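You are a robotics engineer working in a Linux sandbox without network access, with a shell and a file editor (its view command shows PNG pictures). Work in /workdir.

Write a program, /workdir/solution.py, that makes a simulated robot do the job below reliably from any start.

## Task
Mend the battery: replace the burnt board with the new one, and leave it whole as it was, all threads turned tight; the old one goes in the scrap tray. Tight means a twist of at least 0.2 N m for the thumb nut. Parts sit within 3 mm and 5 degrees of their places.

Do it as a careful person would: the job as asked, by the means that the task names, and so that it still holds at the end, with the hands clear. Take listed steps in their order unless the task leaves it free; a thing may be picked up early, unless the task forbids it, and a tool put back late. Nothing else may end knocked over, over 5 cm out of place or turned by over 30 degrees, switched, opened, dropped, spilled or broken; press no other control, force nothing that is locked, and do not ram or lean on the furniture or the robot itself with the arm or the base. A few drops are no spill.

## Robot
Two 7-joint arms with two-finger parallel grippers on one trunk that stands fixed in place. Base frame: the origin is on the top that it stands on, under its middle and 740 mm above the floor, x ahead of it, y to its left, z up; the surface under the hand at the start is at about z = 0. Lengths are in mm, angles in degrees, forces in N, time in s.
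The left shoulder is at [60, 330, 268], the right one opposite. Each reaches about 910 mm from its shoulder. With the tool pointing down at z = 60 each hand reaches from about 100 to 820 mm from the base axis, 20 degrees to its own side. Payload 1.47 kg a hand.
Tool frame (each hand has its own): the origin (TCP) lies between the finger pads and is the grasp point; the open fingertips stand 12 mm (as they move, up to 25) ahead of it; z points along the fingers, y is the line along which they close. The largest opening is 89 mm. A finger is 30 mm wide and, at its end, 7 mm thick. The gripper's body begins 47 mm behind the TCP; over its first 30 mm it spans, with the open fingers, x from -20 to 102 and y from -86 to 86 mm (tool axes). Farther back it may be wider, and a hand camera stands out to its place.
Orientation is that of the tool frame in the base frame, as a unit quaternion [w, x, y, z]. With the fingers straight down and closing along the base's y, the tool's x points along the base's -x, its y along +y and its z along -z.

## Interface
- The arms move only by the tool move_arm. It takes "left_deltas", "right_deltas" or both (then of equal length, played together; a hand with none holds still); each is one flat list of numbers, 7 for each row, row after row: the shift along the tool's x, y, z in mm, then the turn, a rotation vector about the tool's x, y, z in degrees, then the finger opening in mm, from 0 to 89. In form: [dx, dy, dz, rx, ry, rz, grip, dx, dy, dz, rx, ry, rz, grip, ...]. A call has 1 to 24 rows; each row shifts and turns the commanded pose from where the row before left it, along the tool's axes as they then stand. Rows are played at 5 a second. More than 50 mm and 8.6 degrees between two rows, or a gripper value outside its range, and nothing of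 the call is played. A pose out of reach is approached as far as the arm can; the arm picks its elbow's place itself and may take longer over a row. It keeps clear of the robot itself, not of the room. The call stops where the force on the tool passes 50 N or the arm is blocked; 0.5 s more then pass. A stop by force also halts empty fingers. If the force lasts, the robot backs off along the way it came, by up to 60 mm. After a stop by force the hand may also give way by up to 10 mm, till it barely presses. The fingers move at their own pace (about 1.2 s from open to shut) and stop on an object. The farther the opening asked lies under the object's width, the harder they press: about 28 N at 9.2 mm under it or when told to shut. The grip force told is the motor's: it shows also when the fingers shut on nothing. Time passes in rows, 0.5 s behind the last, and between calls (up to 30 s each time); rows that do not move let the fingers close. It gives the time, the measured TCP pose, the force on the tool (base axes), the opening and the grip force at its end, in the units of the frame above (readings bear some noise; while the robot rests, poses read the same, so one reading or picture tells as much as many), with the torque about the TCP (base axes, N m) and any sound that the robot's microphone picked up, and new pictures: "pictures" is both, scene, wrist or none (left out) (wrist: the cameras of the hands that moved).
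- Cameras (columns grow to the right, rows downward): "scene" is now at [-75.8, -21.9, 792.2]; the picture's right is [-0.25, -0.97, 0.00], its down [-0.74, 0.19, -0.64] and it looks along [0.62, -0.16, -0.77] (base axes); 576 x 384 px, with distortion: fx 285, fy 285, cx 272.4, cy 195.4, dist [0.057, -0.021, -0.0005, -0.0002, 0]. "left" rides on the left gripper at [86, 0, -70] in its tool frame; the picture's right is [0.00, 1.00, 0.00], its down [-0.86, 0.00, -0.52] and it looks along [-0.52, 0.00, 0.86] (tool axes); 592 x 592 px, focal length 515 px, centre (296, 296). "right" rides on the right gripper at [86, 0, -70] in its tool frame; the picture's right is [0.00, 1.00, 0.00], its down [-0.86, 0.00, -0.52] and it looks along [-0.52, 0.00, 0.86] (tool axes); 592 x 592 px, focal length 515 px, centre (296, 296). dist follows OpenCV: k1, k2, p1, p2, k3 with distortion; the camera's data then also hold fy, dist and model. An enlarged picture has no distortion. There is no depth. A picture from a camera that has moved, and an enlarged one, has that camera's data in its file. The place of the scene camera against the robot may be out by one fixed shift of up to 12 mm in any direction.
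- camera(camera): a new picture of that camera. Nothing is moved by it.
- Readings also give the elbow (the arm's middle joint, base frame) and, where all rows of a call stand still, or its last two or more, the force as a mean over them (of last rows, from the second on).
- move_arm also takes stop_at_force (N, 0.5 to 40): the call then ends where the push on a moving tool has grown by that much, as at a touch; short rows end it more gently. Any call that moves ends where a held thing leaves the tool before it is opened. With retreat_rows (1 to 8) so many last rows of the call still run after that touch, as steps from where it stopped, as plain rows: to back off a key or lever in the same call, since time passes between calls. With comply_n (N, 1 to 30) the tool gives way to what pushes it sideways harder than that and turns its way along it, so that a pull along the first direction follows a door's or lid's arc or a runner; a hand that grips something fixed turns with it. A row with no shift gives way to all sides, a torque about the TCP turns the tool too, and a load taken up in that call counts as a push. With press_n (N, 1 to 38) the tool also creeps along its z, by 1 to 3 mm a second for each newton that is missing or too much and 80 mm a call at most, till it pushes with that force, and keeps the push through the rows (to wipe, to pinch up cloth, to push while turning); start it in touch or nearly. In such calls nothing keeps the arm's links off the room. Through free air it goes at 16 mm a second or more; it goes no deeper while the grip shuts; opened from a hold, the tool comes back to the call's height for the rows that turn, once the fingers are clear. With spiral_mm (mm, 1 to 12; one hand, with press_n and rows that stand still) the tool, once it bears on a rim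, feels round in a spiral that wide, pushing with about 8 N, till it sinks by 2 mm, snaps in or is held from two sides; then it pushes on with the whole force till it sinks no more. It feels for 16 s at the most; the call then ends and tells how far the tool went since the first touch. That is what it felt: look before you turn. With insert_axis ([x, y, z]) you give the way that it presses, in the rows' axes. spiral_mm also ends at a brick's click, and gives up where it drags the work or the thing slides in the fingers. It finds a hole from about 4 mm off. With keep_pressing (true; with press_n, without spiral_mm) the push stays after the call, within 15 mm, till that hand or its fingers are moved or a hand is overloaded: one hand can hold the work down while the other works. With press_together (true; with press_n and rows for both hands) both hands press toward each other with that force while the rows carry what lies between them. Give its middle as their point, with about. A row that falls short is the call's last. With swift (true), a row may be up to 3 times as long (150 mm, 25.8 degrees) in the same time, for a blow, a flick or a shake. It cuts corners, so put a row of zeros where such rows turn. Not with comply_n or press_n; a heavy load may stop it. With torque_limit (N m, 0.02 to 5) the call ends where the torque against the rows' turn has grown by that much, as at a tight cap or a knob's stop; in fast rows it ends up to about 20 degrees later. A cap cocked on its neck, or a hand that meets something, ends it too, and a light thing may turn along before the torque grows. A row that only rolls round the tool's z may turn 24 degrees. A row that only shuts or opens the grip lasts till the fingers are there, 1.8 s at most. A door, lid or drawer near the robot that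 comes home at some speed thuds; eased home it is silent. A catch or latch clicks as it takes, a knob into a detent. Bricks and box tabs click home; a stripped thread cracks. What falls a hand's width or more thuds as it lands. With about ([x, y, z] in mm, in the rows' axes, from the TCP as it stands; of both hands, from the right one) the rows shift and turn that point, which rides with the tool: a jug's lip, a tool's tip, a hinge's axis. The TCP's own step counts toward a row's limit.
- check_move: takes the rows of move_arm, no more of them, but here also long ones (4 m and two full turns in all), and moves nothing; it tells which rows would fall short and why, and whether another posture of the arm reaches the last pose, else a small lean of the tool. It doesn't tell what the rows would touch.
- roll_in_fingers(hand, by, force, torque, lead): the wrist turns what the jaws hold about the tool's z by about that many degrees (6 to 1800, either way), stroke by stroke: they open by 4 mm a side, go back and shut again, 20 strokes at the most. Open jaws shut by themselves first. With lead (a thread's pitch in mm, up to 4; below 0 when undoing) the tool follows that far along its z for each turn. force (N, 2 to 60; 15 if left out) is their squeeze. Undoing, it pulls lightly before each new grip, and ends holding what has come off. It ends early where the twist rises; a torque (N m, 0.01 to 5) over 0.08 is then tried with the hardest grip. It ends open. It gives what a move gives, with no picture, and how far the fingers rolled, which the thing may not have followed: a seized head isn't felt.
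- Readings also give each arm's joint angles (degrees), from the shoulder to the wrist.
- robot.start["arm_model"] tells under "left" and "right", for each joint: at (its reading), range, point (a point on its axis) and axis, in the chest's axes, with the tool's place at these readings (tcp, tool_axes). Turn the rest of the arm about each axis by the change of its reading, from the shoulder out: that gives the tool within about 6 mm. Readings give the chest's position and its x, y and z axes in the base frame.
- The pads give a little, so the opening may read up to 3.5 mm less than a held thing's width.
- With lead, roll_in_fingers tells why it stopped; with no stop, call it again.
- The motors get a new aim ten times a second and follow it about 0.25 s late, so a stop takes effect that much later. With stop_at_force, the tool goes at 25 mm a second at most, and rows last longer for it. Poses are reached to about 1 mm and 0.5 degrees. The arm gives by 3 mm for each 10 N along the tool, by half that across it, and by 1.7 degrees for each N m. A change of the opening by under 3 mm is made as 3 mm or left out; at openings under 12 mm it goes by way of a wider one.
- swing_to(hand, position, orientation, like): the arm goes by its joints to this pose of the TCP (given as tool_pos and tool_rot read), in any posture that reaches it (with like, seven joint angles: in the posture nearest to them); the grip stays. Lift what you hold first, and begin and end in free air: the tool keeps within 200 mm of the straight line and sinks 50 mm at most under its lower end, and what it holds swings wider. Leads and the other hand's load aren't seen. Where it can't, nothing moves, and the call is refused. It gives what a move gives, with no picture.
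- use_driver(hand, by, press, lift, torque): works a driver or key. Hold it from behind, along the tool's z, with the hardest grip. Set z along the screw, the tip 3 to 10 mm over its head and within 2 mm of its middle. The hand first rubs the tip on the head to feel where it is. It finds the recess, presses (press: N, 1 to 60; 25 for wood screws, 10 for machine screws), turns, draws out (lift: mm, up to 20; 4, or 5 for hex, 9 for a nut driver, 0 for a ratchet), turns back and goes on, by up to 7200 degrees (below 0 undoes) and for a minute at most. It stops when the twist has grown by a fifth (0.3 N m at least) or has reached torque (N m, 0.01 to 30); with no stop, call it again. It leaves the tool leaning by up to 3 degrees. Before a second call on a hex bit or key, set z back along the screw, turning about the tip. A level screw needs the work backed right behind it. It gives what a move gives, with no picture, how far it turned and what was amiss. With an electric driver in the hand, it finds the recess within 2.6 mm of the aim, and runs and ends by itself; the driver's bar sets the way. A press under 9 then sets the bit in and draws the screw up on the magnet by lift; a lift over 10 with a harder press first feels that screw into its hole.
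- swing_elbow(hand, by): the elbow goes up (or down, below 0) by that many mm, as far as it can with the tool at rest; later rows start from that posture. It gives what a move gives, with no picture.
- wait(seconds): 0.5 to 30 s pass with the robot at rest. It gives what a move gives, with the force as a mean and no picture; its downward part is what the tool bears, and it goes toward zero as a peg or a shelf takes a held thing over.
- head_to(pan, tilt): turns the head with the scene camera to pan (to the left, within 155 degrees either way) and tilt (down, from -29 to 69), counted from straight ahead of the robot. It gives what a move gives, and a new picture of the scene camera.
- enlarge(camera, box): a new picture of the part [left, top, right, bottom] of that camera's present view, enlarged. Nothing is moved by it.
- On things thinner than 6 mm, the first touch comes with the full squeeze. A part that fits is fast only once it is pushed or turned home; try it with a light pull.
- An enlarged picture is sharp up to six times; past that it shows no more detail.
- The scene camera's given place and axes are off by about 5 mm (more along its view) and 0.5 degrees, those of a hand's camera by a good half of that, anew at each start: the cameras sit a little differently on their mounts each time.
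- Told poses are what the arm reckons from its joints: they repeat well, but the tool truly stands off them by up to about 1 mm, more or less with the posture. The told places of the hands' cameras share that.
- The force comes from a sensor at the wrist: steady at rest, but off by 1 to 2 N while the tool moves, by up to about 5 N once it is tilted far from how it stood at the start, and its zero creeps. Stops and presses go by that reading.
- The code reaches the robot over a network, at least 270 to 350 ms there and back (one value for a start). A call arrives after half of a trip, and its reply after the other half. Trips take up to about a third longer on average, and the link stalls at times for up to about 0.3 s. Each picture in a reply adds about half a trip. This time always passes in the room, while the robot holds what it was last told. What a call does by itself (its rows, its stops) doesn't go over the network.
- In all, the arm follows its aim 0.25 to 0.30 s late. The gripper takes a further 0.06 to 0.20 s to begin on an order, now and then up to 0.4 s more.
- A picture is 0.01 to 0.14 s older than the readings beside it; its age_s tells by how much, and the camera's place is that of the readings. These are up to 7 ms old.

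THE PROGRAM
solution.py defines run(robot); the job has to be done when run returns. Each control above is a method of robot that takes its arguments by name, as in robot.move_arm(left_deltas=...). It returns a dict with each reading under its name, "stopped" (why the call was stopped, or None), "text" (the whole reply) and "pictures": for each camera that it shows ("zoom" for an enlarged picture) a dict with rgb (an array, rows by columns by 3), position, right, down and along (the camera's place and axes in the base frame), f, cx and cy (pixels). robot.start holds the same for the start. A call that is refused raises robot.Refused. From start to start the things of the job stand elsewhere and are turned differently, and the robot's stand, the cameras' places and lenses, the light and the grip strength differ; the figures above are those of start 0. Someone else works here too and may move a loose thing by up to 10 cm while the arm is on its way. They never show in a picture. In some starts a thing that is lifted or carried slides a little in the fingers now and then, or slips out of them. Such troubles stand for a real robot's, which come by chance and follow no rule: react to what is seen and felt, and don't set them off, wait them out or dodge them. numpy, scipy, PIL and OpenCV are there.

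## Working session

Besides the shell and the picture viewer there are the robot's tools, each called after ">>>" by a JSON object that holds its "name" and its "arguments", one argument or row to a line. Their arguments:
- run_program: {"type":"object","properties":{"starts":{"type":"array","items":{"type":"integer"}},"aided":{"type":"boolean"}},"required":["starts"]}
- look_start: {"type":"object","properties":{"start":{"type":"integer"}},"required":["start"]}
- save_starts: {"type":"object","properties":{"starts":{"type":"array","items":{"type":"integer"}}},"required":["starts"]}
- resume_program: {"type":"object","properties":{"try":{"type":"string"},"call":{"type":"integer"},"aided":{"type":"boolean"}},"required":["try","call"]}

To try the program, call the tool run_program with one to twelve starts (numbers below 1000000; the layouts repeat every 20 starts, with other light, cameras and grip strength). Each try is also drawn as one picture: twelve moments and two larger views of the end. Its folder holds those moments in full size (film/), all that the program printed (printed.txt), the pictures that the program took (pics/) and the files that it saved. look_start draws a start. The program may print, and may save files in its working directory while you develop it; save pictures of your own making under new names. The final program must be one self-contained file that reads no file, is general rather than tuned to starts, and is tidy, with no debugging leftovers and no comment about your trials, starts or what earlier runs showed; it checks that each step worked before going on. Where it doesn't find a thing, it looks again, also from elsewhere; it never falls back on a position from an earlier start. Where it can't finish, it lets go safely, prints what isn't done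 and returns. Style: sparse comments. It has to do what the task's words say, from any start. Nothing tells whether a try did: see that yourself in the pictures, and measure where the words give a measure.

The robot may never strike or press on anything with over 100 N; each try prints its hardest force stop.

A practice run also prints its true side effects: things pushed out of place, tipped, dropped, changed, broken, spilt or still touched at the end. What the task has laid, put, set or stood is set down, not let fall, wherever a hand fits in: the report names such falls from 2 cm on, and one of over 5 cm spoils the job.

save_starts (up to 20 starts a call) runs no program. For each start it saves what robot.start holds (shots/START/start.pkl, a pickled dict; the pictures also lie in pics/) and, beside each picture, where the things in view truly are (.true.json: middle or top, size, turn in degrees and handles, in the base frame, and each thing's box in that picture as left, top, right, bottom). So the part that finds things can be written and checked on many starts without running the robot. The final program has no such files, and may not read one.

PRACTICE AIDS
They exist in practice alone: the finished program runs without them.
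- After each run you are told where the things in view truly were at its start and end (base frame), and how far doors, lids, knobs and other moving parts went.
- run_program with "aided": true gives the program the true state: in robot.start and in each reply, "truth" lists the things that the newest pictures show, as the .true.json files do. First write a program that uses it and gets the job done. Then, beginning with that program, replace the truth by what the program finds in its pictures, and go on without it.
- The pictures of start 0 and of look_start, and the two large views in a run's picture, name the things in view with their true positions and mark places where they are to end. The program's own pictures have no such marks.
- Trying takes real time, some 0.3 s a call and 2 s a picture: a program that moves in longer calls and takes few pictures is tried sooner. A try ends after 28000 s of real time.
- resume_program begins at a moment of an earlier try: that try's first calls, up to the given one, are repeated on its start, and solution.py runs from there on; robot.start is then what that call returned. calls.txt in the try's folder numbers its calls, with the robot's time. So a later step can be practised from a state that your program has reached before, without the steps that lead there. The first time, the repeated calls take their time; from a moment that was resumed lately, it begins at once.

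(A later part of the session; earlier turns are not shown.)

```bash
cd /workdir; cat dev/nutset.py; grep -A8 UNFOLD runs/057_start437/log.txt | cut -c1-220;  grep -B6 UNFOLD runs/057_start437/log.txt | cut -c1-220; df -h /workdir | tail -1; nproc
```

```text
"""offline: every picture in which a nut was sighted, with truth; scores Handler.sightings on them"""
import sys,os,re,glob,json,pickle,time
os.chdir('/workdir')
src=''.join(open(f'dev/{f}.py').read() for f in 'a_geom b_arm c_view d_shapes e_bench f_handle g_job'.split())
VERB=os.environ.get('V')
def log(*a):
    if VERB: print(*a)
exec(compile(src,'sol','exec'))
def show(T): return "(%.1f %.1f %.1f|%.1f %.1f)" % (*T[:3, 3], yaw_of(T), tilt_of(T))
np.set_printoptions(precision=2,suppress=True,linewidth=200)
CAM=pose((86,0,-70)); CAM[:3,:3]=Rotation.from_matrix(np.array([[0,1,0],[-.8565,0,-.516],[-.516,0,.8565]]).T).as_matrix()
nums=lambda s:[float(x) for x in re.findall(r'-?\d+\.?\d*(?:e-?\d+)?',s)]
class FakeArm:
    def __init__(s): s.mount=np.eye(4); s.gap=89; s.tool=np.eye(4)
def cases(run):
    pics=[p[:-4] for p in sorted(glob.glob(run+'/pics/*.png'))][3:]
    mounts={}; packs={}; nuts=[]; k=-1; out=[]; cur=None
    for l in open(run+'/log.txt'):
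        if l.startswith('#'):
            cur=None
            if "'pictures'" in l or ' head_ ' in l:
                k+=1; g=re.search(r'gap([\d.]+)',l)
                cur=dict(pic=pics[k],gap=float(g[1]) if g else 89,call=l.split()[0])
        elif l.startswith('   calibrated'):
            n=nums(l); s=l.split()[1]; mounts[s]=pose(n[6:9],n[9:12]); packs[s]=flat(n[0],n[1],0,n[3])
        elif l.startswith('      T'):
            for m in re.findall(r'\(thumbn,([^)]*)\)',l): nuts.append(nums(m))
        elif l.startswith('   seen thumb') and cur and 'scene' not in cur['pic'] and 'False' not in l:
            n=nums(l); s=cur['pic'].split('_')[-1]
            if s not in mounts: continue
            near=[t for t in nuts if np.hypot(t[0]-n[1],t[1]-n[2])<45]
            if not near: continue
            out.append(dict(cur,mount=mounts[s],pack=packs[s],truth=near[-1],old=n)); cur=None
    return out
def view_of(c):
    d=json.load(open(c['pic']+'.json')); d['rgb']=cv2.imread(c['pic']+'.png')[...,::-1]
    a=FakeArm(); a.gap=c['gap']; a.mount=c['mount']; v=View(d,a); v.tool=v.told@inv(CAM); return v
def score(c):
    h=Handler.__new__(Handler); h.bench=b=Bench([]); b.pack.pose=c['pack']; b.hatch.pose=c['pack']@flat(BAY_X,0,PACK_TOP,0)
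    for t in (b.old,b.new): t.pose=c['pack']@flat(BAY_X,0,50,0)
    b.tray.pose=flat(-900,0,0,0); t=c['truth']; nut=b.nuts[int(apply(inv(c['pack']),t[:3])[0]>30)]
    lie=0 if t[4]<45 else 1 if t[4]>135 else 2; z=t[2]-(12.7 if lie==2 else 7.5)
    nut.pose=flat(t[0]+8,t[1]-6,z,0); v=view_of(c); t0=time.time()
    if not v.in_sight(np.array([t[:3]]),25)[0]: return None
    found=h.sightings(nut,v,45,b.levels(nut) if z>30 else [0.0])
    if not found: return (lie,-1,0,99,99,0,'%s %s none'%(c['pic'],t))
    q,T,L=max(found,key=itemgetter(0)); i=[l is L for l in nut.lies].index(True)
    other=max([f[0] for f in found if f[2] is not nut.lies[lie]],default=0); own=max([f[0] for f in found if f[2] is nut.lies[lie]],default=0)
    mid=apply(T,(2.2,0,12.7) if i==2 else (0,0,7.5)); e=norm(mid[:2]-t[:2]); dz=T[2,3]-z
    dy=wrap(yaw_of(T)-t[3]-90) if i==2 else 0
    return (lie,i,q,e,dz,own-other,'%-38s %s true %d got %d q %.2f margin %.2f err %.1f dz %.1f dyaw %.0f  %.1fs'%(c['pic'][5:],t,lie,i,q,own-other,e,dz,dy,time.time()-t0))
if __name__=='__main__':
    from multiprocessing import Pool
    runs=[r for p in sys.argv[1:] for r in sorted(glob.glob('runs/'+p+'*')) if os.path.isdir(r+'/pics') and os.listdir(r+'/pics')]
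    cs=[c for r in runs for c in cases(r)]
    with Pool(os.cpu_count()) as p: res=[r for r in p.map(score,cs) if r]
    for lie in range(3):
        rs=[r for r in res if r[0]==lie]; bad=[r for r in rs if r[1]!=lie or r[2]<0.7 or r[3]>3 or abs(r[4])>3 or r[5]<0.08]
        print('lie',lie,'n',len(rs),'wrong',sum(r[1]!=lie for r in rs),'odd',len(bad),'median q %.2f margin %.2f'%(np.median([r[2] for r in rs]),np.median([r[5] for r in rs])))
        for r in (rs if os.environ.get('ALL')==str(lie) else bad[:14]): print('  ',r[-1])
   UNFOLD
#247 move_ L  t568 n4 g89.0 p[253.0,-91.0,337.9] yaw-124.6 tilt0.3 q[79,34,-30,54,-163,-94,110] F[1.0,-0.3,-0.4] Mz0.01 gap88.3/0 
#248 swing L {'position': [253.62710775613525, -91.35132984183733, 340.0], 'orientation': [0.0, -0.46710000030078025, 0.884204495418911, 0.0], 'like': [65.31940328283427, -20.0, 0.0, 110.0, 0.0, 85.0, -58.98816603295874]
#249 check L ok
#250 move_ L  t578 n13 g89.0 p[253.3,-91.5,238.9] yaw154.9 tilt0.3 q[43,-1,22,116,0,65,-140] F[0.7,-0.1,-0.2] Mz0.02 gap88.3/0 
#251 move_ L {'pictures': 'wrist'} t579 n1 g89.0 p[253.3,-91.6,239.2] yaw155.0 tilt0.2 q[43,-1,22,116,0,65,-140] F[0.7,-0.4,-0.2] Mz0.01 gap88.3/0 
   sight thumb nut 0 (213.6 -202.0 0.0|0.0 0.0) (216.9 -204.5 0.0|-0.0 0.0) 0.22 0.21
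   sight thumb nut 0 (213.6 -202.0 0.0|0.0 0.0) (216.7 -204.2 0.7|-0.0 0.9) 0.22 0.20
   sight thumb nut 1 (213.6 -202.0 0.0|0.0 0.0) (217.0 -204.2 0.0|-0.0 0.0) 0.24 0.23
   sight thumb nut 2 (245.6 -92.0 80.0|-2.7 0.0) (249.4 -91.7 80.0|6.3 0.0) 0.28 0.51
   sight thumb nut 2 (245.6 -92.0 80.0|-2.7 0.0) (246.4 -92.3 77.0|4.6 2.1) 0.20 0.77
   sight thumb nut 0 (259.8 -99.0 74.0|-90.1 0.0) (259.7 -98.5 78.7|-90.1 0.0) 0.34 0.28
   seen thumb nut 0.44 (255.1 -89.7 72.1|110.9 0.0) 2
#245 swing L {'by': 300} t566 n0 g p[254.1,-91.2,238.4] yaw-124.6 tilt0.2 q[88,33,-38,76,-159,-77,105] F[0.8,-0.4,0.0] Mz0.01 gap88.3/0 left hand out of reach, approached as far as the arm can: row 1
#246 check L ok
   UNFOLD
/dev/vda        252G  6.2G   75G   8% /
2
```

```bash
cd /workdir && ls dev && wc -l dev/*.py && cat dev/build.sh && ls runs | tail -20
```

```text
a_geom.py
b_arm.py
brief.sh
build.sh
c_view.py
d_shapes.py
e_bench.py
elbow.py
f_handle.py
fake.py
g_job.py
lib0.py
mc.py
mont.py
nutset.py
odd.sh
ortho.py
p1.py
p10.py
p11.py
p2.py
p3.py
p4.py
p5.py
p6.py
p7.py
p8.py
p9.py
rect.py
show.sh
spy.py
sub.py
swivel.py
t_leaf.py
t_leaf2.py
t_nut.py
table.py
trayset.py
vt.py
x_drop.py
x_flip.py
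x_norecheck.py
x_short.py
x_state.py
x_tilt.py
x_undo.py
   122 dev/a_geom.py
   211 dev/b_arm.py
   107 dev/c_view.py
   231 dev/d_shapes.py
   305 dev/e_bench.py
    24 dev/elbow.py
   470 dev/f_handle.py
    32 dev/fake.py
   352 dev/g_job.py
    82 dev/lib0.py
    34 dev/mc.py
    11 dev/mont.py
    60 dev/nutset.py
    23 dev/ortho.py
    18 dev/p1.py
    34 dev/p10.py
    17 dev/p11.py
    18 dev/p2.py
    32 dev/p3.py
    17 dev/p4.py
    22 dev/p5.py
    43 dev/p6.py
    63 dev/p7.py
    41 dev/p8.py
    24 dev/p9.py
    20 dev/rect.py
    32 dev/spy.py
     5 dev/sub.py
    13 dev/swivel.py
    11 dev/t_leaf.py
    12 dev/t_leaf2.py
    15 dev/t_nut.py
    13 dev/table.py
    49 dev/trayset.py
    47 dev/vt.py
    43 dev/x_drop.py
    21 dev/x_flip.py
    11 dev/x_norecheck.py
     4 dev/x_short.py
    15 dev/x_state.py
    32 dev/x_tilt.py
    22 dev/x_undo.py
  2758 total
#!/bin/bash
# build.sh dev [extra.py] | final
cd /workdir
if [ "$1" = final ]; then cat dev/a_geom.py dev/b_arm.py dev/c_view.py dev/d_shapes.py dev/e_bench.py dev/f_handle.py dev/g_job.py | grep -v '# dbg$' > solution.py
else cat dev/a_geom.py dev/spy.py dev/b_arm.py dev/c_view.py dev/d_shapes.py dev/e_bench.py dev/f_handle.py dev/g_job.py $2 > solution.py; fi
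python3 -m py_compile solution.py && wc -l solution.py
055_start427
055_start428
055_start429
055_start430
055_start431
055_start432
055_start438
056_start431
057_start425
057_start426
057_start427
057_start428
057_start433
057_start434
057_start435
057_start436
057_start437
057_start438
057_start439
057_start441
```

```bash
cd /workdir && cat dev/a_geom.py dev/b_arm.py
```

```text
"""Replace the burnt board of the scooter pack and close the pack again."""
import contextlib
import copy
import itertools
from collections import namedtuple
from functools import cache, partial
from operator import itemgetter

import cv2
import numpy as np
from scipy import ndimage
from scipy.optimize import least_squares
from scipy.spatial.transform import Rotation

X, Y, Z = np.eye(3)
by_cost = itemgetter(0)


class Trouble(Exception):
    """A step cannot be finished."""


class Bump(Trouble):
    """An arm has met something in what was thought to be free air."""


class Missing(Trouble):
    """A thing is not where it was thought to be."""

    def __init__(self, thing):
        super().__init__(f"the {thing.name} is not to be found")
        self.thing = thing


# ---------------------------------------------------------------- geometry

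def pose(p=(0, 0, 0), turn=(0, 0, 0)):
    """Rigid transform from a shift in mm and a rotation vector in degrees."""
    T = np.eye(4)
    T[:3, :3] = Rotation.from_rotvec(np.array(turn, float), degrees=True).as_matrix()
    T[:3, 3] = p
    return T


def flat(x, y, z, yaw):
    return pose((x, y, z), (0, 0, yaw))


def inv(T):
    return np.linalg.inv(T)


def apply(T, points):
    return np.asarray(points) @ T[:3, :3].T + T[:3, 3]


def raised(T, dz):
    return pose((0, 0, dz)) @ T


def backed(T, distance):
    return T @ pose((0, 0, -distance))


def at_height(T, z):
    return raised(T, z - T[2, 3])


def turn_of(T):
    return Rotation.from_matrix(T[:3, :3]).as_rotvec(degrees=True)


def yaw_of(T):
    return np.degrees(np.arctan2(T[1, 0], T[0, 0]))


def tilt_of(T):
    return np.degrees(np.arccos(min(1.0, abs(T[2, 2]))))


def wrap(angle):
    return (angle + 180) % 360 - 180


def norm(v):
    return np.linalg.norm(v, axis=-1)


def unit(v):
    return v / norm(v)[..., None]


def apart(A, B):
    """Distance and angle between two poses."""
    D = inv(A) @ B
    return norm(D[:3, 3]), norm(turn_of(D))


def line(A, B, step=40.0, turn=8.0):
    """Poses on the straight way from A (left out) to B."""
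    spin = turn_of(inv(A) @ B)
    n = int(max(1, np.ceil(norm(B[:3, 3] - A[:3, 3]) / step), np.ceil(norm(spin) / turn)))
    poses = []
    for t in np.arange(1, n + 1) / n:
        T = A @ pose(turn=spin * t)
        T[:3, 3] = A[:3, 3] + t * (B[:3, 3] - A[:3, 3])
        poses.append(T)
    return poses


def through(start, stations, step=40.0):
    return [T for A, B in zip([start] + stations, stations) if max(apart(A, B)) > 0.01 for T in line(A, B, step)]


def nearest(poses, T):
    return min(poses, key=lambda other: norm(other[:3, 3] - T[:3, 3]))


def lattice(xs, ys, zs):
    return np.array(list(itertools.product(xs, ys, zs)), float)


# ---------------------------------------------------------------- arms

TIP = 24.5  # fingertips ahead of the TCP at a narrow opening
FINGER_HALF = 15.0
WRIST_BACK, WRIST_OFFSET = 247.0, 76.0
REACH = (152.0, 643.0)  # from the shoulder to the wrist centre
ROLL_STEP = 23.9
WIDE, AJAR = 89.0, 60.0
FELL_SHORT = "it fell short"


def grip_pose(turn, height, lean=0.0, shift=0.0):
    """Tool pose in a thing's frame, with the fingers' lowest edge at this height. Leaning lifts the camera."""
    corner = FINGER_HALF * np.sin(np.radians(lean))
    return backed(pose(turn=(0, 0, turn)) @ pose((corner + shift, 0, height + abs(corner)), (180, 0, 0))
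                  @ pose(turn=(0, lean, 0)), TIP)


class Arm:
    """One arm. `tool` is its measured pose, `aim` the commanded one, `grip` how it holds `held`."""

    def __init__(self, robot, side):
        self.robot, self.side = robot, side
        self.sign = 1 if side == "left" else -1
        self.shoulder = np.add(robot.start["chest position"], robot.start["arm_model"][side]["point"][0])
        self.mount = np.eye(4)
        self.held = self.grip = None
        self.read(robot.start)
        self.aim = self.first_tool = self.tool
        self.opening = WIDE

    def read(self, reply):
        w, x, y, z = reply[self.side + "_tool_rot"]
        self.tool = pose(reply[self.side + "_tool_pos"], Rotation.from_quat([x, y, z, w]).as_rotvec(degrees=True))
        self.force = np.array(reply[self.side + "_force"])
        self.twist = reply[self.side + "_moment"][2]
        self.gap = reply[self.side + "_finger_gap"]
        self.joints = reply[self.side + "_joint angles"]
        self.elbow = np.array(reply[self.side + "_elbow"])

    def check_hold(self):
        thing = self.held
        if thing:
            thing.pose = self.tool @ inv(self.grip.pose)
            if self.gap < self.grip.width - 4:
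                self.held = None
                raise Missing(thing)

    def look(self):
        reply = self.robot.move_arm(**self.rows([self.aim], [self.opening]), pictures="wrist")
        self.read(reply)
        self.check_hold()
        return View(reply["pictures"][self.side], self)

    def outward(self, p, axis):
        v = p - WRIST_BACK * axis - self.shoulder
        return unit(v - (v @ axis) * axis)

    def wrist(self, T):
        p, axis = T[:3, 3], T[:3, 2]
        return p - WRIST_BACK * axis - WRIST_OFFSET * self.outward(p, axis)

    def stretch(self, T):
        return norm(self.wrist(T) - self.shoulder)

    def roll(self, T):
        """Angle of the last joint about the tool's z, with the elbow up."""
        out = self.outward(T[:3, 3], T[:3, 2])
        return np.degrees(np.arctan2(np.cross(out, T[:3, 0]) @ T[:3, 2], out @ T[:3, 0]))

    def present_roll(self):
        joint = -self.sign * self.joints[6]
        return joint + wrap(self.roll(self.aim) - joint)

    def posed(self, p, roll, axis=-Z):
        p = np.asarray(p, float)
        out = self.outward(p, axis)
        T = pose(p)
        T[:3, :3] = np.column_stack([out, np.cross(axis, out), axis])
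        return T @ pose(turn=(0, 0, roll))

    def sweep(self, start, roll, goal, bend):
        """Stations that keep the last joint within its range; with bend 1 they circle the shoulder."""
        a, b = start[:3, 3] - self.shoulder, goal[:3, 3] - self.shoulder
        bearing = np.arctan2(a[1], a[0])
        swing = np.radians(wrap(np.degrees(np.arctan2(b[1], b[0]) - bearing)))
        count = int(np.clip(max(norm(b - a) / 70, abs(self.roll(goal) - roll) / 32), 0, 7)) + 1
        stations = []
        for t in np.arange(1, count + 1) / count:
            straight = a + t * (b - a)
            radius, angle = (1 - t) * norm(a[:2]) + t * norm(b[:2]), bearing + t * swing
            circling = np.array([radius * np.cos(angle), radius * np.sin(angle), straight[2]])
            stations.append(self.posed(self.shoulder + straight + bend * (circling - straight),
                                       (1 - t) * roll + t * self.roll(goal),
                                       unit((1 - t) * start[:3, 2] + t * goal[:3, 2])))
        return stations

    def reckon(self, joints):
        """The tool's pose at these joint angles."""
        model, T = self.robot.start["arm_model"][self.side], np.eye(4)
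        points = np.add(model["point"], self.robot.start["chest position"])
        for point, axis, angle in zip(points, np.array(model["axis"]), np.subtract(joints, model["at"])):
            T = T @ pose(point, axis * angle) @ pose(-point)
        return T @ self.first_tool

    def tuck(self):
        """Draw the hand up and in by the forearm and the wrist alone, so that the elbow stays where it is."""
        def sprawl(joints):
            T = self.reckon(joints)
            p = T[:3, 3] - self.shoulder
            return np.hypot(norm(p[:2]) - 250, p[2] - 330) + tilt_of(T)

        q = self.joints
        postures = [[*q[:3], elbow, q[4], wrist, q[6]] for elbow in range(35, 120, 5) for wrist in range(90, 170, 10)]
        for joints in sorted(postures, key=sprawl)[:24:4]:
            if self.swing(self.reckon(joints), joints):
                return

    def swing(self, T, joints):
        """Go to T by the joints, in the posture nearest to these. Returns whether it went."""
        x, y, z, w = Rotation.from_matrix(T[:3, :3]).as_quat().tolist()
        try:
            self.read(self.robot.swing_to(hand=self.side, position=T[:3, 3].tolist(), orientation=[w, x, y, z],
                                          like=[float(angle) for angle in joints]))
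        except self.robot.Refused:
            return False
        self.aim = self.tool
        return True

    def unfold(self):
        """Leaning may leave the wrist folded over backward, where it reaches little; swing it round high up."""
        top = at_height(self.aim, max(self.aim[2, 3], 340))
        if abs(self.joints[4]) > 90 and self.joints[5] < 0 and not self.held and self.can_follow([top]):
            log("   UNFOLD")  # dbg
            self.follow([top])
            (x, y, _), roll = top[:3, 3] - self.shoulder, np.clip(self.roll(top), -140, 140)
            self.swing(self.posed(top[:3, 3], roll),
                       [-self.sign * np.degrees(np.arctan2(y, x)), -20, 0, 110, 0, 85, -self.sign * roll])

    def lift_elbow(self):
        """The elbow wanders aside as the hand turns; bring it back up."""
        across = unit(np.cross(Z, backed(self.tool, WRIST_BACK)[:3, 3] - self.shoulder))
        if abs((self.elbow - self.shoulder) @ across) > 100:
            with contextlib.suppress(self.robot.Refused):
                self.read(self.robot.swing_elbow(hand=self.side, by=300))

    def rows(self, poses, openings):
        rows = []
        for last, T, opening in zip([self.aim] + poses, poses, openings):
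            D = inv(last) @ T
            rows += [*D[:3, 3], *turn_of(D), opening]
        return {self.side + "_deltas": [round(float(v), 4) for v in rows]}

    def can_follow(self, stations):
        picks = np.unique(np.linspace(0, len(stations) - 1, 24).round().astype(int))
        try:
            reply = self.robot.check_move(**self.rows([stations[i] for i in picks], [self.opening] * 24))
        except self.robot.Refused:
            return False
        return "fall short" not in reply["text"]

    def play(self, poses, openings=None, **options):
        """Follow the poses, one a row. Returns why the arm stopped early, or None."""
        openings = openings or [self.opening] * len(poses)
        for i in range(0, len(poses), 24):
            start, part = self.aim, poses[i:i + 24]
            reply = self.robot.move_arm(**self.rows(part, openings[i:]), **options)
            self.read(reply)
            self.aim, self.opening = part[-1], openings[i + len(part) - 1]
            stopped = reply["stopped"] or (apart(self.tool, self.aim)[0] > 12 and FELL_SHORT)
            if stopped or "out of reach" in reply["text"]:
                on_line = stopped and "row's line" in stopped
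                self.aim = nearest(through(start, part, 0.1), self.tool) if on_line else self.tool
            self.check_hold()
            if stopped:
                return stopped
        return None

    def follow(self, stations):
        """Pass the stations in free air and come to rest at the last. Back off from what it meets."""
        poses = [self.aim] + through(self.aim, stations)
        stopped = self.play(poses[1:] + stations[-1:])
        if stopped:
            reached = np.argmin([sum(apart(T, self.tool)) for T in poses])
            if "left the tool" in stopped:  # no obstacle; this may be told a call after the fingers have shown it
                self.rest()
                return self.follow(poses[reached:])
            if stopped != FELL_SHORT:
                self.play(through(self.aim, poses[max(0, reached - 2):max(1, reached)][::-1]))
            raise Bump(f"the {self.side} arm was stopped ({stopped})")

    def settle(self, T):
        """Come to rest at T, and make up for what the joints lag behind."""
        self.follow([T])
        for _ in range(3):
            shift, turn = apart(self.tool, T)
            if shift > 0.5 or turn > 0.4:
                self.follow([T @ inv(self.tool) @ self.aim])

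    def feel(self, T, step=1.5, force=4):
        """Move to T in short rows. Returns whether a touch ended it."""
        return bool(self.play(line(self.aim, T, step), stop_at_force=force))

    def rest(self, rows=2):
        self.play([self.aim] * rows)

    def fingers(self, opening):
        self.opening = opening
        self.rest(1)
```

```bash
cd /workdir && cat dev/c_view.py dev/d_shapes.py
```

```text
# ---------------------------------------------------------------- pictures

def ramp(value, low, high):
    return np.clip((value - low) / (high - low), 0, 1)


class View:
    """One picture with its camera, its colour classes and what the fingers hide."""

    def __init__(self, picture, arm=None):
        self.told = pose(picture["position"])
        self.told[:3, :3] = Rotation.from_matrix(
            np.column_stack([picture[k] for k in ("right", "down", "along")])).as_matrix()
        self.arm = arm
        if arm:
            self.tool, self.gap = arm.tool, arm.gap
        self.focal = np.array([picture["f"], picture.get("fy", picture["f"])])
        self.middle = np.array([picture["cx"], picture["cy"]]) - 0.5
        self.dist = picture.get("dist", np.zeros(5))
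        self.rgb = cv2.GaussianBlur(np.float32(picture["rgb"]), (0, 0), 0.6)
        self.layers = self.classify()
        self.layers["covered"] = np.zeros(self.rgb.shape[:2], np.float32)
        self.layers["roof"] = np.full(self.rgb.shape[:2], -1000, np.float32)

    def classify(self):
        r, g, b = np.moveaxis(self.rgb, 2, 0) + 4
        top, low = np.maximum(np.maximum(r, g), b), np.minimum(np.minimum(r, g), b)
        green = ramp((g - np.maximum(r, (r + 3 * b) / 4)) / top, 0.08, 0.16) * ramp(top, 30, 45)
        level = np.median(g[green > 0.9]) if (green > 0.9).mean() > 0.03 else 115.0
        plain = 1 - ramp((top - low) / top, 0.2, 0.32)
        return {
            "green": green,
            "yellow": (ramp((np.minimum(r, g) - b) / top, 0.12, 0.25)
                       * ramp(g / r, 0.55, 0.65) * ramp(r / g, 0.85, 0.95)),
            "blue": ramp((b - g) / top, 0.06, 0.16) * ramp((b - r) / top, 0.1, 0.2),
            "red": ramp((r - g) / top, 0.3, 0.45) * ramp((b - g) / top, -0.16, -0.1),
            "grey": plain * ramp(g / level, 0.8, 1.0),
            "light": g / level,
            "warm": cv2.morphologyEx(((r + g) / 2 - b) / level, cv2.MORPH_CLOSE, np.ones((5, 5))),
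            "bluish": (b - g) / level,
            "reddish": (r - g) / level,
            "slate": -(abs(r - g) + g / 2) / level,
        }

    @property
    def camera(self):
        return self.told @ self.arm.mount if self.arm else self.told

    def project(self, points):
        p = apply(inv(self.camera), points)
        xy = p[..., :2] / np.maximum(p[..., 2:], 1.0)
        rr = np.minimum((xy ** 2).sum(-1, keepdims=True), 2.0)
        return xy * (1 + self.dist[0] * rr + self.dist[1] * rr ** 2) * self.focal + self.middle

    def shadow(self, points, margin):
        """The pixels that the body spanned by the points takes up, with a margin that may be below 0."""
        mask = np.zeros_like(self.layers["covered"])
        ahead = apply(inv(self.camera), points)[:, 2] > 10
        if ahead.any():
            outline = cv2.convexHull(np.int32(self.project(points[ahead]).clip(-9999, 9999)))
            cv2.fillConvexPoly(mask, outline, 1.0)
            cv2.polylines(mask, [outline], True, float(margin > 0), 2 * abs(margin))
        return mask

    def changed(self, **layers):
        view = copy.copy(self)
        view.layers = dict(self.layers, **layers)
        return view

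    def behind(self, points):
        return self.changed(covered=np.maximum(self.layers["covered"], self.shadow(points, 4)))

    def under(self, roof, opening):
        """This view without what lies beneath a level roof, unless it shows through the opening."""
        hides = self.shadow(roof, 4) > self.shadow(opening, -4)
        return self.changed(roof=np.where(hides, roof[0, 2] - 4, self.layers["roof"]))

    def without_label(self, corners):
        """This view with a yellow label dulled, but not what lies on it."""
        inside = (self.shadow(corners, 6) > 0) & (self.layers["yellow"] > 0.1)
        if inside.sum() < 20:
            return self
        paper = np.uint8(inside & (norm(self.rgb - np.median(self.rgb[inside], axis=0)) < 45))
        rest = 1 - cv2.dilate(cv2.morphologyEx(paper, cv2.MORPH_CLOSE, np.ones((9, 9))), np.ones((2, 2)))
        return self.changed(yellow=self.layers["yellow"] * rest, warm=self.layers["warm"] * rest)

    def in_sight(self, points, margin=2):
        pixels = self.project(points)
        seen = (pixels >= margin).all(-1) & (pixels <= np.array(self.rgb.shape[1::-1]) - 1 - margin).all(-1)
        seen &= (self.read("covered", pixels) < 0.5) & (self.read("roof", pixels) < points[..., 2])
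        if self.arm:
            eye = apply(inv(self.tool), self.camera[:3, 3])
            ray = apply(inv(self.tool), points) - eye
            ahead, across = np.maximum(ray[..., 2], 1e-3), np.maximum(-ray[..., 0], 1e-3)
            enters = (eye[0] - FINGER_HALF - 3) / across
            leaves = np.minimum(np.minimum((eye[0] + FINGER_HALF + 3) / across, (TIP + 1 - eye[2]) / ahead), 1)
            between = abs(eye[1] + leaves * ray[..., 1]) < self.gap / 2 - 2
            beside = abs(eye[1] + enters * ray[..., 1]) > self.gap / 2 + 17 - 0.3 * (eye[2] + enters * ahead)
            seen &= (leaves < enters) | between | beside
        return seen

    def read(self, layer, pixels):
        if layer.startswith("not "):
            return 1 - self.read(layer[4:], pixels)
        return ndimage.map_coordinates(self.layers[layer], [pixels[..., 1], pixels[..., 0]], order=1, mode="nearest")


# ---------------------------------------------------------------- shapes

# A patch is a level set of points that should show one colour. A rim is the edge of a face, across
# which a layer of the picture falls; where the side wall shows beside the face, it is sought `drop`
# lower, or not at all. Bumps are parts that stand up and may hide a rim.
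Patch = namedtuple("Patch", "colour weight points")
Rim = namedtuple("Rim", "layer drop points normals up", defaults=[Z])
Shape = namedtuple("Shape", "symmetry patches rims bumps", defaults=[()])


def patch(colour, weight, xs, ys, z):
    return Patch(colour, weight, lattice(xs, ys, [z]))


def rectangle(x, y, length, width, z, step=4.0):
    points, normals = [], []
    for normal, along, out, span in ((X, Y, length, width), (Y, X, width, length)):
        for sign, t in itertools.product((-1, 1), np.linspace(-0.45, 0.45, max(2, int(span / step)))):
            points.append((x, y, z) + sign * normal * out / 2 + along * span * t)
            normals.append(sign * normal)
    return np.array(points), np.array(normals)


def circle(x, y, radius, z, count, hole=False):
    angles = np.arange(count) * 2 * np.pi / count
    spokes = np.column_stack([np.cos(angles), np.sin(angles), np.zeros(count)])
    return (x, y, z) + radius * spokes, -spokes if hole else spokes


def border(colour, weight, length, width, z, step):
    return Patch(colour, weight, rectangle(0, 0, length, width, z, step)[0])


def moved(rims, T):
    return [Rim(layer, drop, apply(T, points), normals @ T[:3, :3].T, T[:3, :3] @ up)
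            for layer, drop, points, normals, up in rims]


PACK_TOP, HATCH_TOP, STUD_TOP, BOARD_SEAT, TRAY_FLOOR = 68.0, 72.0, 80.0, 50.0, 4.0
BAY_X, STUDS_X = 30.0, (-40.0, 100.0)
PACK_ROOF = lattice((-130, 130), (-45, 45), [PACK_TOP])
BAY_MOUTH = lattice((BAY_X - 51, BAY_X + 51), (-29, 29), [PACK_TOP])
LABEL = lattice((-123.6, -64.8), (-25.3, 25.3), [PACK_TOP])
LEAFLET_SLOPE = np.tan(np.radians(30))

NUT = Shape(0, [
    Patch("yellow", 2, circle(0, 0, 8.5, 15, 12)[0]),
    Patch("not yellow", 1, circle(0, 0, 24, 8, 16)[0]),
], [
    Rim("warm", None, *circle(0, 0, 12.3, 15, 48)),
    Rim("light", 0, *circle(0, 0, 3.2, 15, 24, hole=True)),
])
HELD_NUT = NUT._replace(rims=[Rim("warm", 0, *circle(0, 0, 12.0, 15, 48)), NUT.rims[1]])
UPTURNED_NUT = NUT._replace(rims=[Rim("warm", None, *circle(0, 0, 12.3, 10.8, 48)), NUT.rims[1]])
STANDING_NUT = Shape(360, [
    patch("yellow", 1, (-3, 0, 3), (-3, 3), 25),
    patch("yellow", 1, (-3, 3), (-9, 9), 21.5),
    patch("yellow", 1, [7.7], (-3, 0, 3), 19.5),
    patch("not yellow", 1, [-8], (-3, 0, 3), 21),
    patch("not yellow", 1, (-8.5, 8.5), (-10, 10), 20),
    NUT.patches[1],
], moved([
    Rim("warm", None, *circle(0, 0, 12.5, 5.3, 48)),
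    Rim("warm", None, *circle(0, 0, 12.5, -5.3, 48), -Z),
    Rim("warm", None, *circle(0, 0, 7.2, -9.7, 24), -Z),
    Rim("light", 0, *circle(0, 0, 3.2, 5.3, 16, hole=True)),
    Rim("light", 0, *circle(0, 0, 3.2, -9.7, 16, hole=True), -Z),
], pose((0, 0, 12.7), (0, -90, 0))) + [
    Rim("warm", 0, lattice(range(-4, 5, 2), [13.2 * side], [15]), np.tile(side * Y, (5, 1))) for side in (-1, 1)
])
HATCH = Shape(180, [
    border("grey", 2, 160, 66, 4, 12),
    patch("grey", 1, (-50, -40, 40, 50), (-18, 0, 18), 4),
    border("not grey", 3, 180, 85, 2, 12),
], [
    Rim("light", None, *rectangle(0, 0, 170.3, 76.3, 4)),
    Rim("light", 0, *circle(-70, 0, 3.9, 4, 16, hole=True)),
    Rim("light", 0, *circle(70, 0, 3.9, 4, 16, hole=True)),
])
UPTURNED_HATCH = Shape(180, [p._replace(points=p.points + 17 * Z) for p in HATCH.patches],
                       moved(HATCH.rims, pose(17 * Z)))
BOARD = Shape(360, [
    border("blue", 2, 86, 44, 2, 10),
    patch("yellow", 1, (38, 42), (7, 13, 19), 8),
    border("not blue", 2, 112, 68, 0, 10),
], [
    Rim("bluish", 2, *rectangle(0, 0, 96, 52, 2, 2.5)),
    Rim("bluish", 0, *circle(-40, 16, 2.6, 2, 10, hole=True)),
    Rim("bluish", 0, *circle(40, -8, 2.6, 2, 10, hole=True)),
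], [lattice((-15, 15), (-9, 9), (2, 16)), lattice((35, 45), (3, 25), (2, 9))])
NEW_BOARD = BOARD._replace(patches=BOARD.patches + [
    patch("grey", 0.7, (-10, 0, 10), (-5.2, -1.7, 1.7, 5.2), 16), border("not red", 0.7, 124, 80, 0, 20)])
BURNT_BOARD = BOARD._replace(patches=BOARD.patches + [patch("not grey", 0.7, (-10, 0, 10), (-5.2, 1.7, 5.2), 16)])
UPTURNED_BOARD = Shape(180, [
    border("blue", 1, 86, 44, 16, 10),
    patch("blue", 3, (-10, 0, 10), (-5, 0, 5), 16),
    border("not blue", 1, 112, 68, 16, 10),
], [
    Rim("bluish", 2, *rectangle(0, 0, 96, 52, 16, 2.5)),
])
TRAY = Shape(180, [
    border("red", 2, 146, 96, 28, 12),
    border("not red", 1, 182, 132, 15, 12),
], [
    Rim("reddish", None, *rectangle(0, 0, 160, 110, 29)),
])
PACK = Shape(360, [], [
    Rim("warm", 0, *rectangle(-94.2, 0, 58.8, 50.6, PACK_TOP, 2.5)),
    Rim("slate", None, *rectangle(0, 0, 259.8, 89.8, PACK_TOP)),
])
CLOSED_PACK = Shape(360, [
    patch("yellow", 2, (-113, -93, -73), (-17, 0, 17), PACK_TOP),
    patch("not yellow", 1, (-113, -93, -73), (-37, 37), PACK_TOP),
    patch("yellow", 1, np.add.outer(STUDS_X, (-6, 6)).ravel(), (-6, 6), 87),
    patch("grey", 2, np.arange(-15, 80, 15), (-28, -18, 18, 28), HATCH_TOP),
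    border("green", 2, 380, 220, 0, 30),
], PACK.rims + moved(HATCH.rims[:1], pose((BAY_X, 0, PACK_TOP)))
   + [rim for x in STUDS_X for rim in moved(NUT.rims, pose((x, 0, HATCH_TOP)))])
OPEN_PACK = Shape(360, [], PACK.rims + [Rim("warm", 0, *rectangle(BAY_X + 54, 0, 6.4, 40.3, PACK_TOP, 2.0))])
LEAFLET = Shape(360, [
    patch("green", 3, np.arange(-200, 201, 25), (-108, -125), 0),
    patch("green", 2, (-240, -222, 222, 240), (-105, -90, -70), 0),
    patch("grey", 2, np.arange(-200, 201, 25), [-96 + 12 * LEAFLET_SLOPE], 12),
    patch("not green", 1, np.arange(-195, 196, 65), [-96 + 45 * LEAFLET_SLOPE], 45),
    patch("not green", 2, np.arange(-195, 196, 65), [-96 + 245 * LEAFLET_SLOPE], 245),
    patch("yellow", 1, (-175, -168, -38, -30), [-96 + 76 * LEAFLET_SLOPE], 76),
    patch("yellow", 0.5, (87, 97), [-96 + 58 * LEAFLET_SLOPE], 58),
], [])


# ---------------------------------------------------------------- finding and measuring

def evidence(views, colour, points):
    """+1 where the points show this colour, -1 where they don't, 0 where no view has them."""
    seen = [view.in_sight(points) for view in views]
    votes = np.array([(2 * view.read(colour, view.project(points)) - 1) * s for view, s in zip(views, seen)])
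    mean = votes.sum(0) / np.maximum(np.sum(seen, axis=0), 1)
    mat = {"green": 1, "not green": -1}.get(colour, 0)
    return np.where((mat * votes).max(0) > 0.8, mat, mean)  # mat that one view shows may be hidden in the others


def likeness(shape, views, T):
    return np.average([evidence(views, p.colour, apply(T, p.points)).mean() for p in shape.patches],
                      weights=[p.weight for p in shape.patches])


def search(shape, views, centre, radius, z=0.0, step=4.0, within=None, yaws=None):
    """The most likely level pose at height z around centre, and its likeness from -1 to 1."""
    pad = int(max(norm(p.points[:, :2]).max() for p in shape.patches) / step) + 2
    inner = 2 * int(radius / step) + 1
    axis = (np.arange(inner + 2 * pad) - pad - inner // 2) * step
    grid = np.stack(np.meshgrid(centre[0] + axis, centre[1] + axis, [z], indexing="ij"), -1)[:, :, 0]
    maps = [np.float32(evidence(views, p.colour, grid + Z * p.points[0, 2]) * p.weight / len(p.points))
            for p in shape.patches]
    barred = 0 if within is None else 100 * ~within(grid[pad:-pad, pad:-pad])
    best, turn = (-np.inf, None), min(10.0, np.degrees(2.0 / pad))
    for yaw in np.arange(*(yaws or (0, max(shape.symmetry, 1))), turn):
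        total = np.zeros((inner, inner), np.float32)
        for votes, p in zip(maps, shape.patches):
            for i, j, _ in np.rint(apply(flat(0, 0, 0, yaw), p.points) / step).astype(int) + pad:
                total += votes[i:i + inner, j:j + inner]
        total = cv2.GaussianBlur(total, (0, 0), 0.7) - barred
        i, j = np.unravel_index(total.argmax(), total.shape)
        if total[i, j] > best[0]:
            best = total[i, j], flat(*grid[i + pad, j + pad], yaw)
    return best[1], likeness(shape, views, best[1])


def edge_points(view, T, rim, reach):
    """Rim points, the pixels where they are seen, the direction across the edge, and how many were due."""
    to_eye = unit(apply(inv(T), view.camera[:3, 3]) - rim.points)
    face, wall = to_eye @ rim.up > 0.15, (to_eye * rim.normals).sum(1) > 0
    points = rim.points - np.outer(wall, rim.up) * (rim.drop or 0)
    due = view.in_sight(apply(T, points), reach + 2) & view.in_sight(apply(T, points + 1.5 * rim.normals))
    due &= face != wall if rim.drop is None else face
    points, normals = points[due], rim.normals[due]
    pixels = view.project(apply(T, points))
    along, outward = np.cross(rim.up, normals), normals + rim.up * (rim.drop is None)
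    across = unit(view.project(apply(T, points + 0.1 * along)) - pixels)[:, ::-1] * (1, -1)
    across *= np.sign(((view.project(apply(T, points + 0.1 * outward)) - pixels) * across).sum(1))[:, None]
    offsets = np.arange(-reach - 2, reach + 2.1, 0.5)
    profile = view.read(rim.layer, pixels[:, None] + offsets[:, None] * across[:, None])
    fall, offsets = profile[:, :-4] - profile[:, 4:], offsets[2:-2]
    peak = (fall * (1 - 0.4 * (offsets / (reach + 1)) ** 2))[:, 2:-2].argmax(1) + 2
    near = peak[:, None] + np.arange(-2, 3)
    top = np.take_along_axis(fall, near, 1)
    weights = np.maximum(top - top.min(1, keepdims=True), 1e-6)
    found = pixels + across * ((weights * offsets[near]).sum(1) / weights.sum(1))[:, None]
    clear = (top[:, 2] > 0.08) & (top[:, 2] >= top[:, [0, 4]].max(1))
    return points[clear], found[clear], across[clear], len(points)


def fit(shape, views, start, play, reaches=(12, 7, 4, 3), mount_play=None):
    """Refine a pose on the edges. Returns it with the share of edge points that agree.

    play is how far the pose may be off: mm along and degrees about its x, y, z.
    With mount_play the mounting of the views' hand camera is refined as well.
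    """
    scale = np.array([*play, *(mount_play or ())], float)
    arm = views[0].arm
    mount = arm and arm.mount

    def placed(x):
        change = x * scale
        if mount_play:
            arm.mount = mount @ pose(change[6:9], change[9:])
        return start @ pose(change[:3], change[3:6])

    def misses(x):
        T = placed(x)
        return np.concatenate([((view.project(apply(T, points)) - found) * across).sum(1)
                               for view, points, found, across in matches])

    def cost(x):
        miss = misses(x)
        return np.concatenate([np.sign(miss) * np.sqrt(np.log1p((miss / width) ** 2)), x])

    x = np.zeros(len(scale))
    for reach in reaches:
        matches, due, width = [], 0, reach / 4
        T = placed(x)
        for view in views:
            for bump in shape.bumps:
                view = view.behind(apply(T, bump))
            points, found, across, counts = zip(*[edge_points(view, T, rim, reach) for rim in shape.rims])
            matches.append((view, np.vstack(points), np.vstack(found), np.vstack(across)))
            due += sum(counts)
        x = least_squares(cost, x, max_nfev=12).x
    return placed(x), (abs(misses(x)) < 1.5).sum() / max(due, 20)
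```

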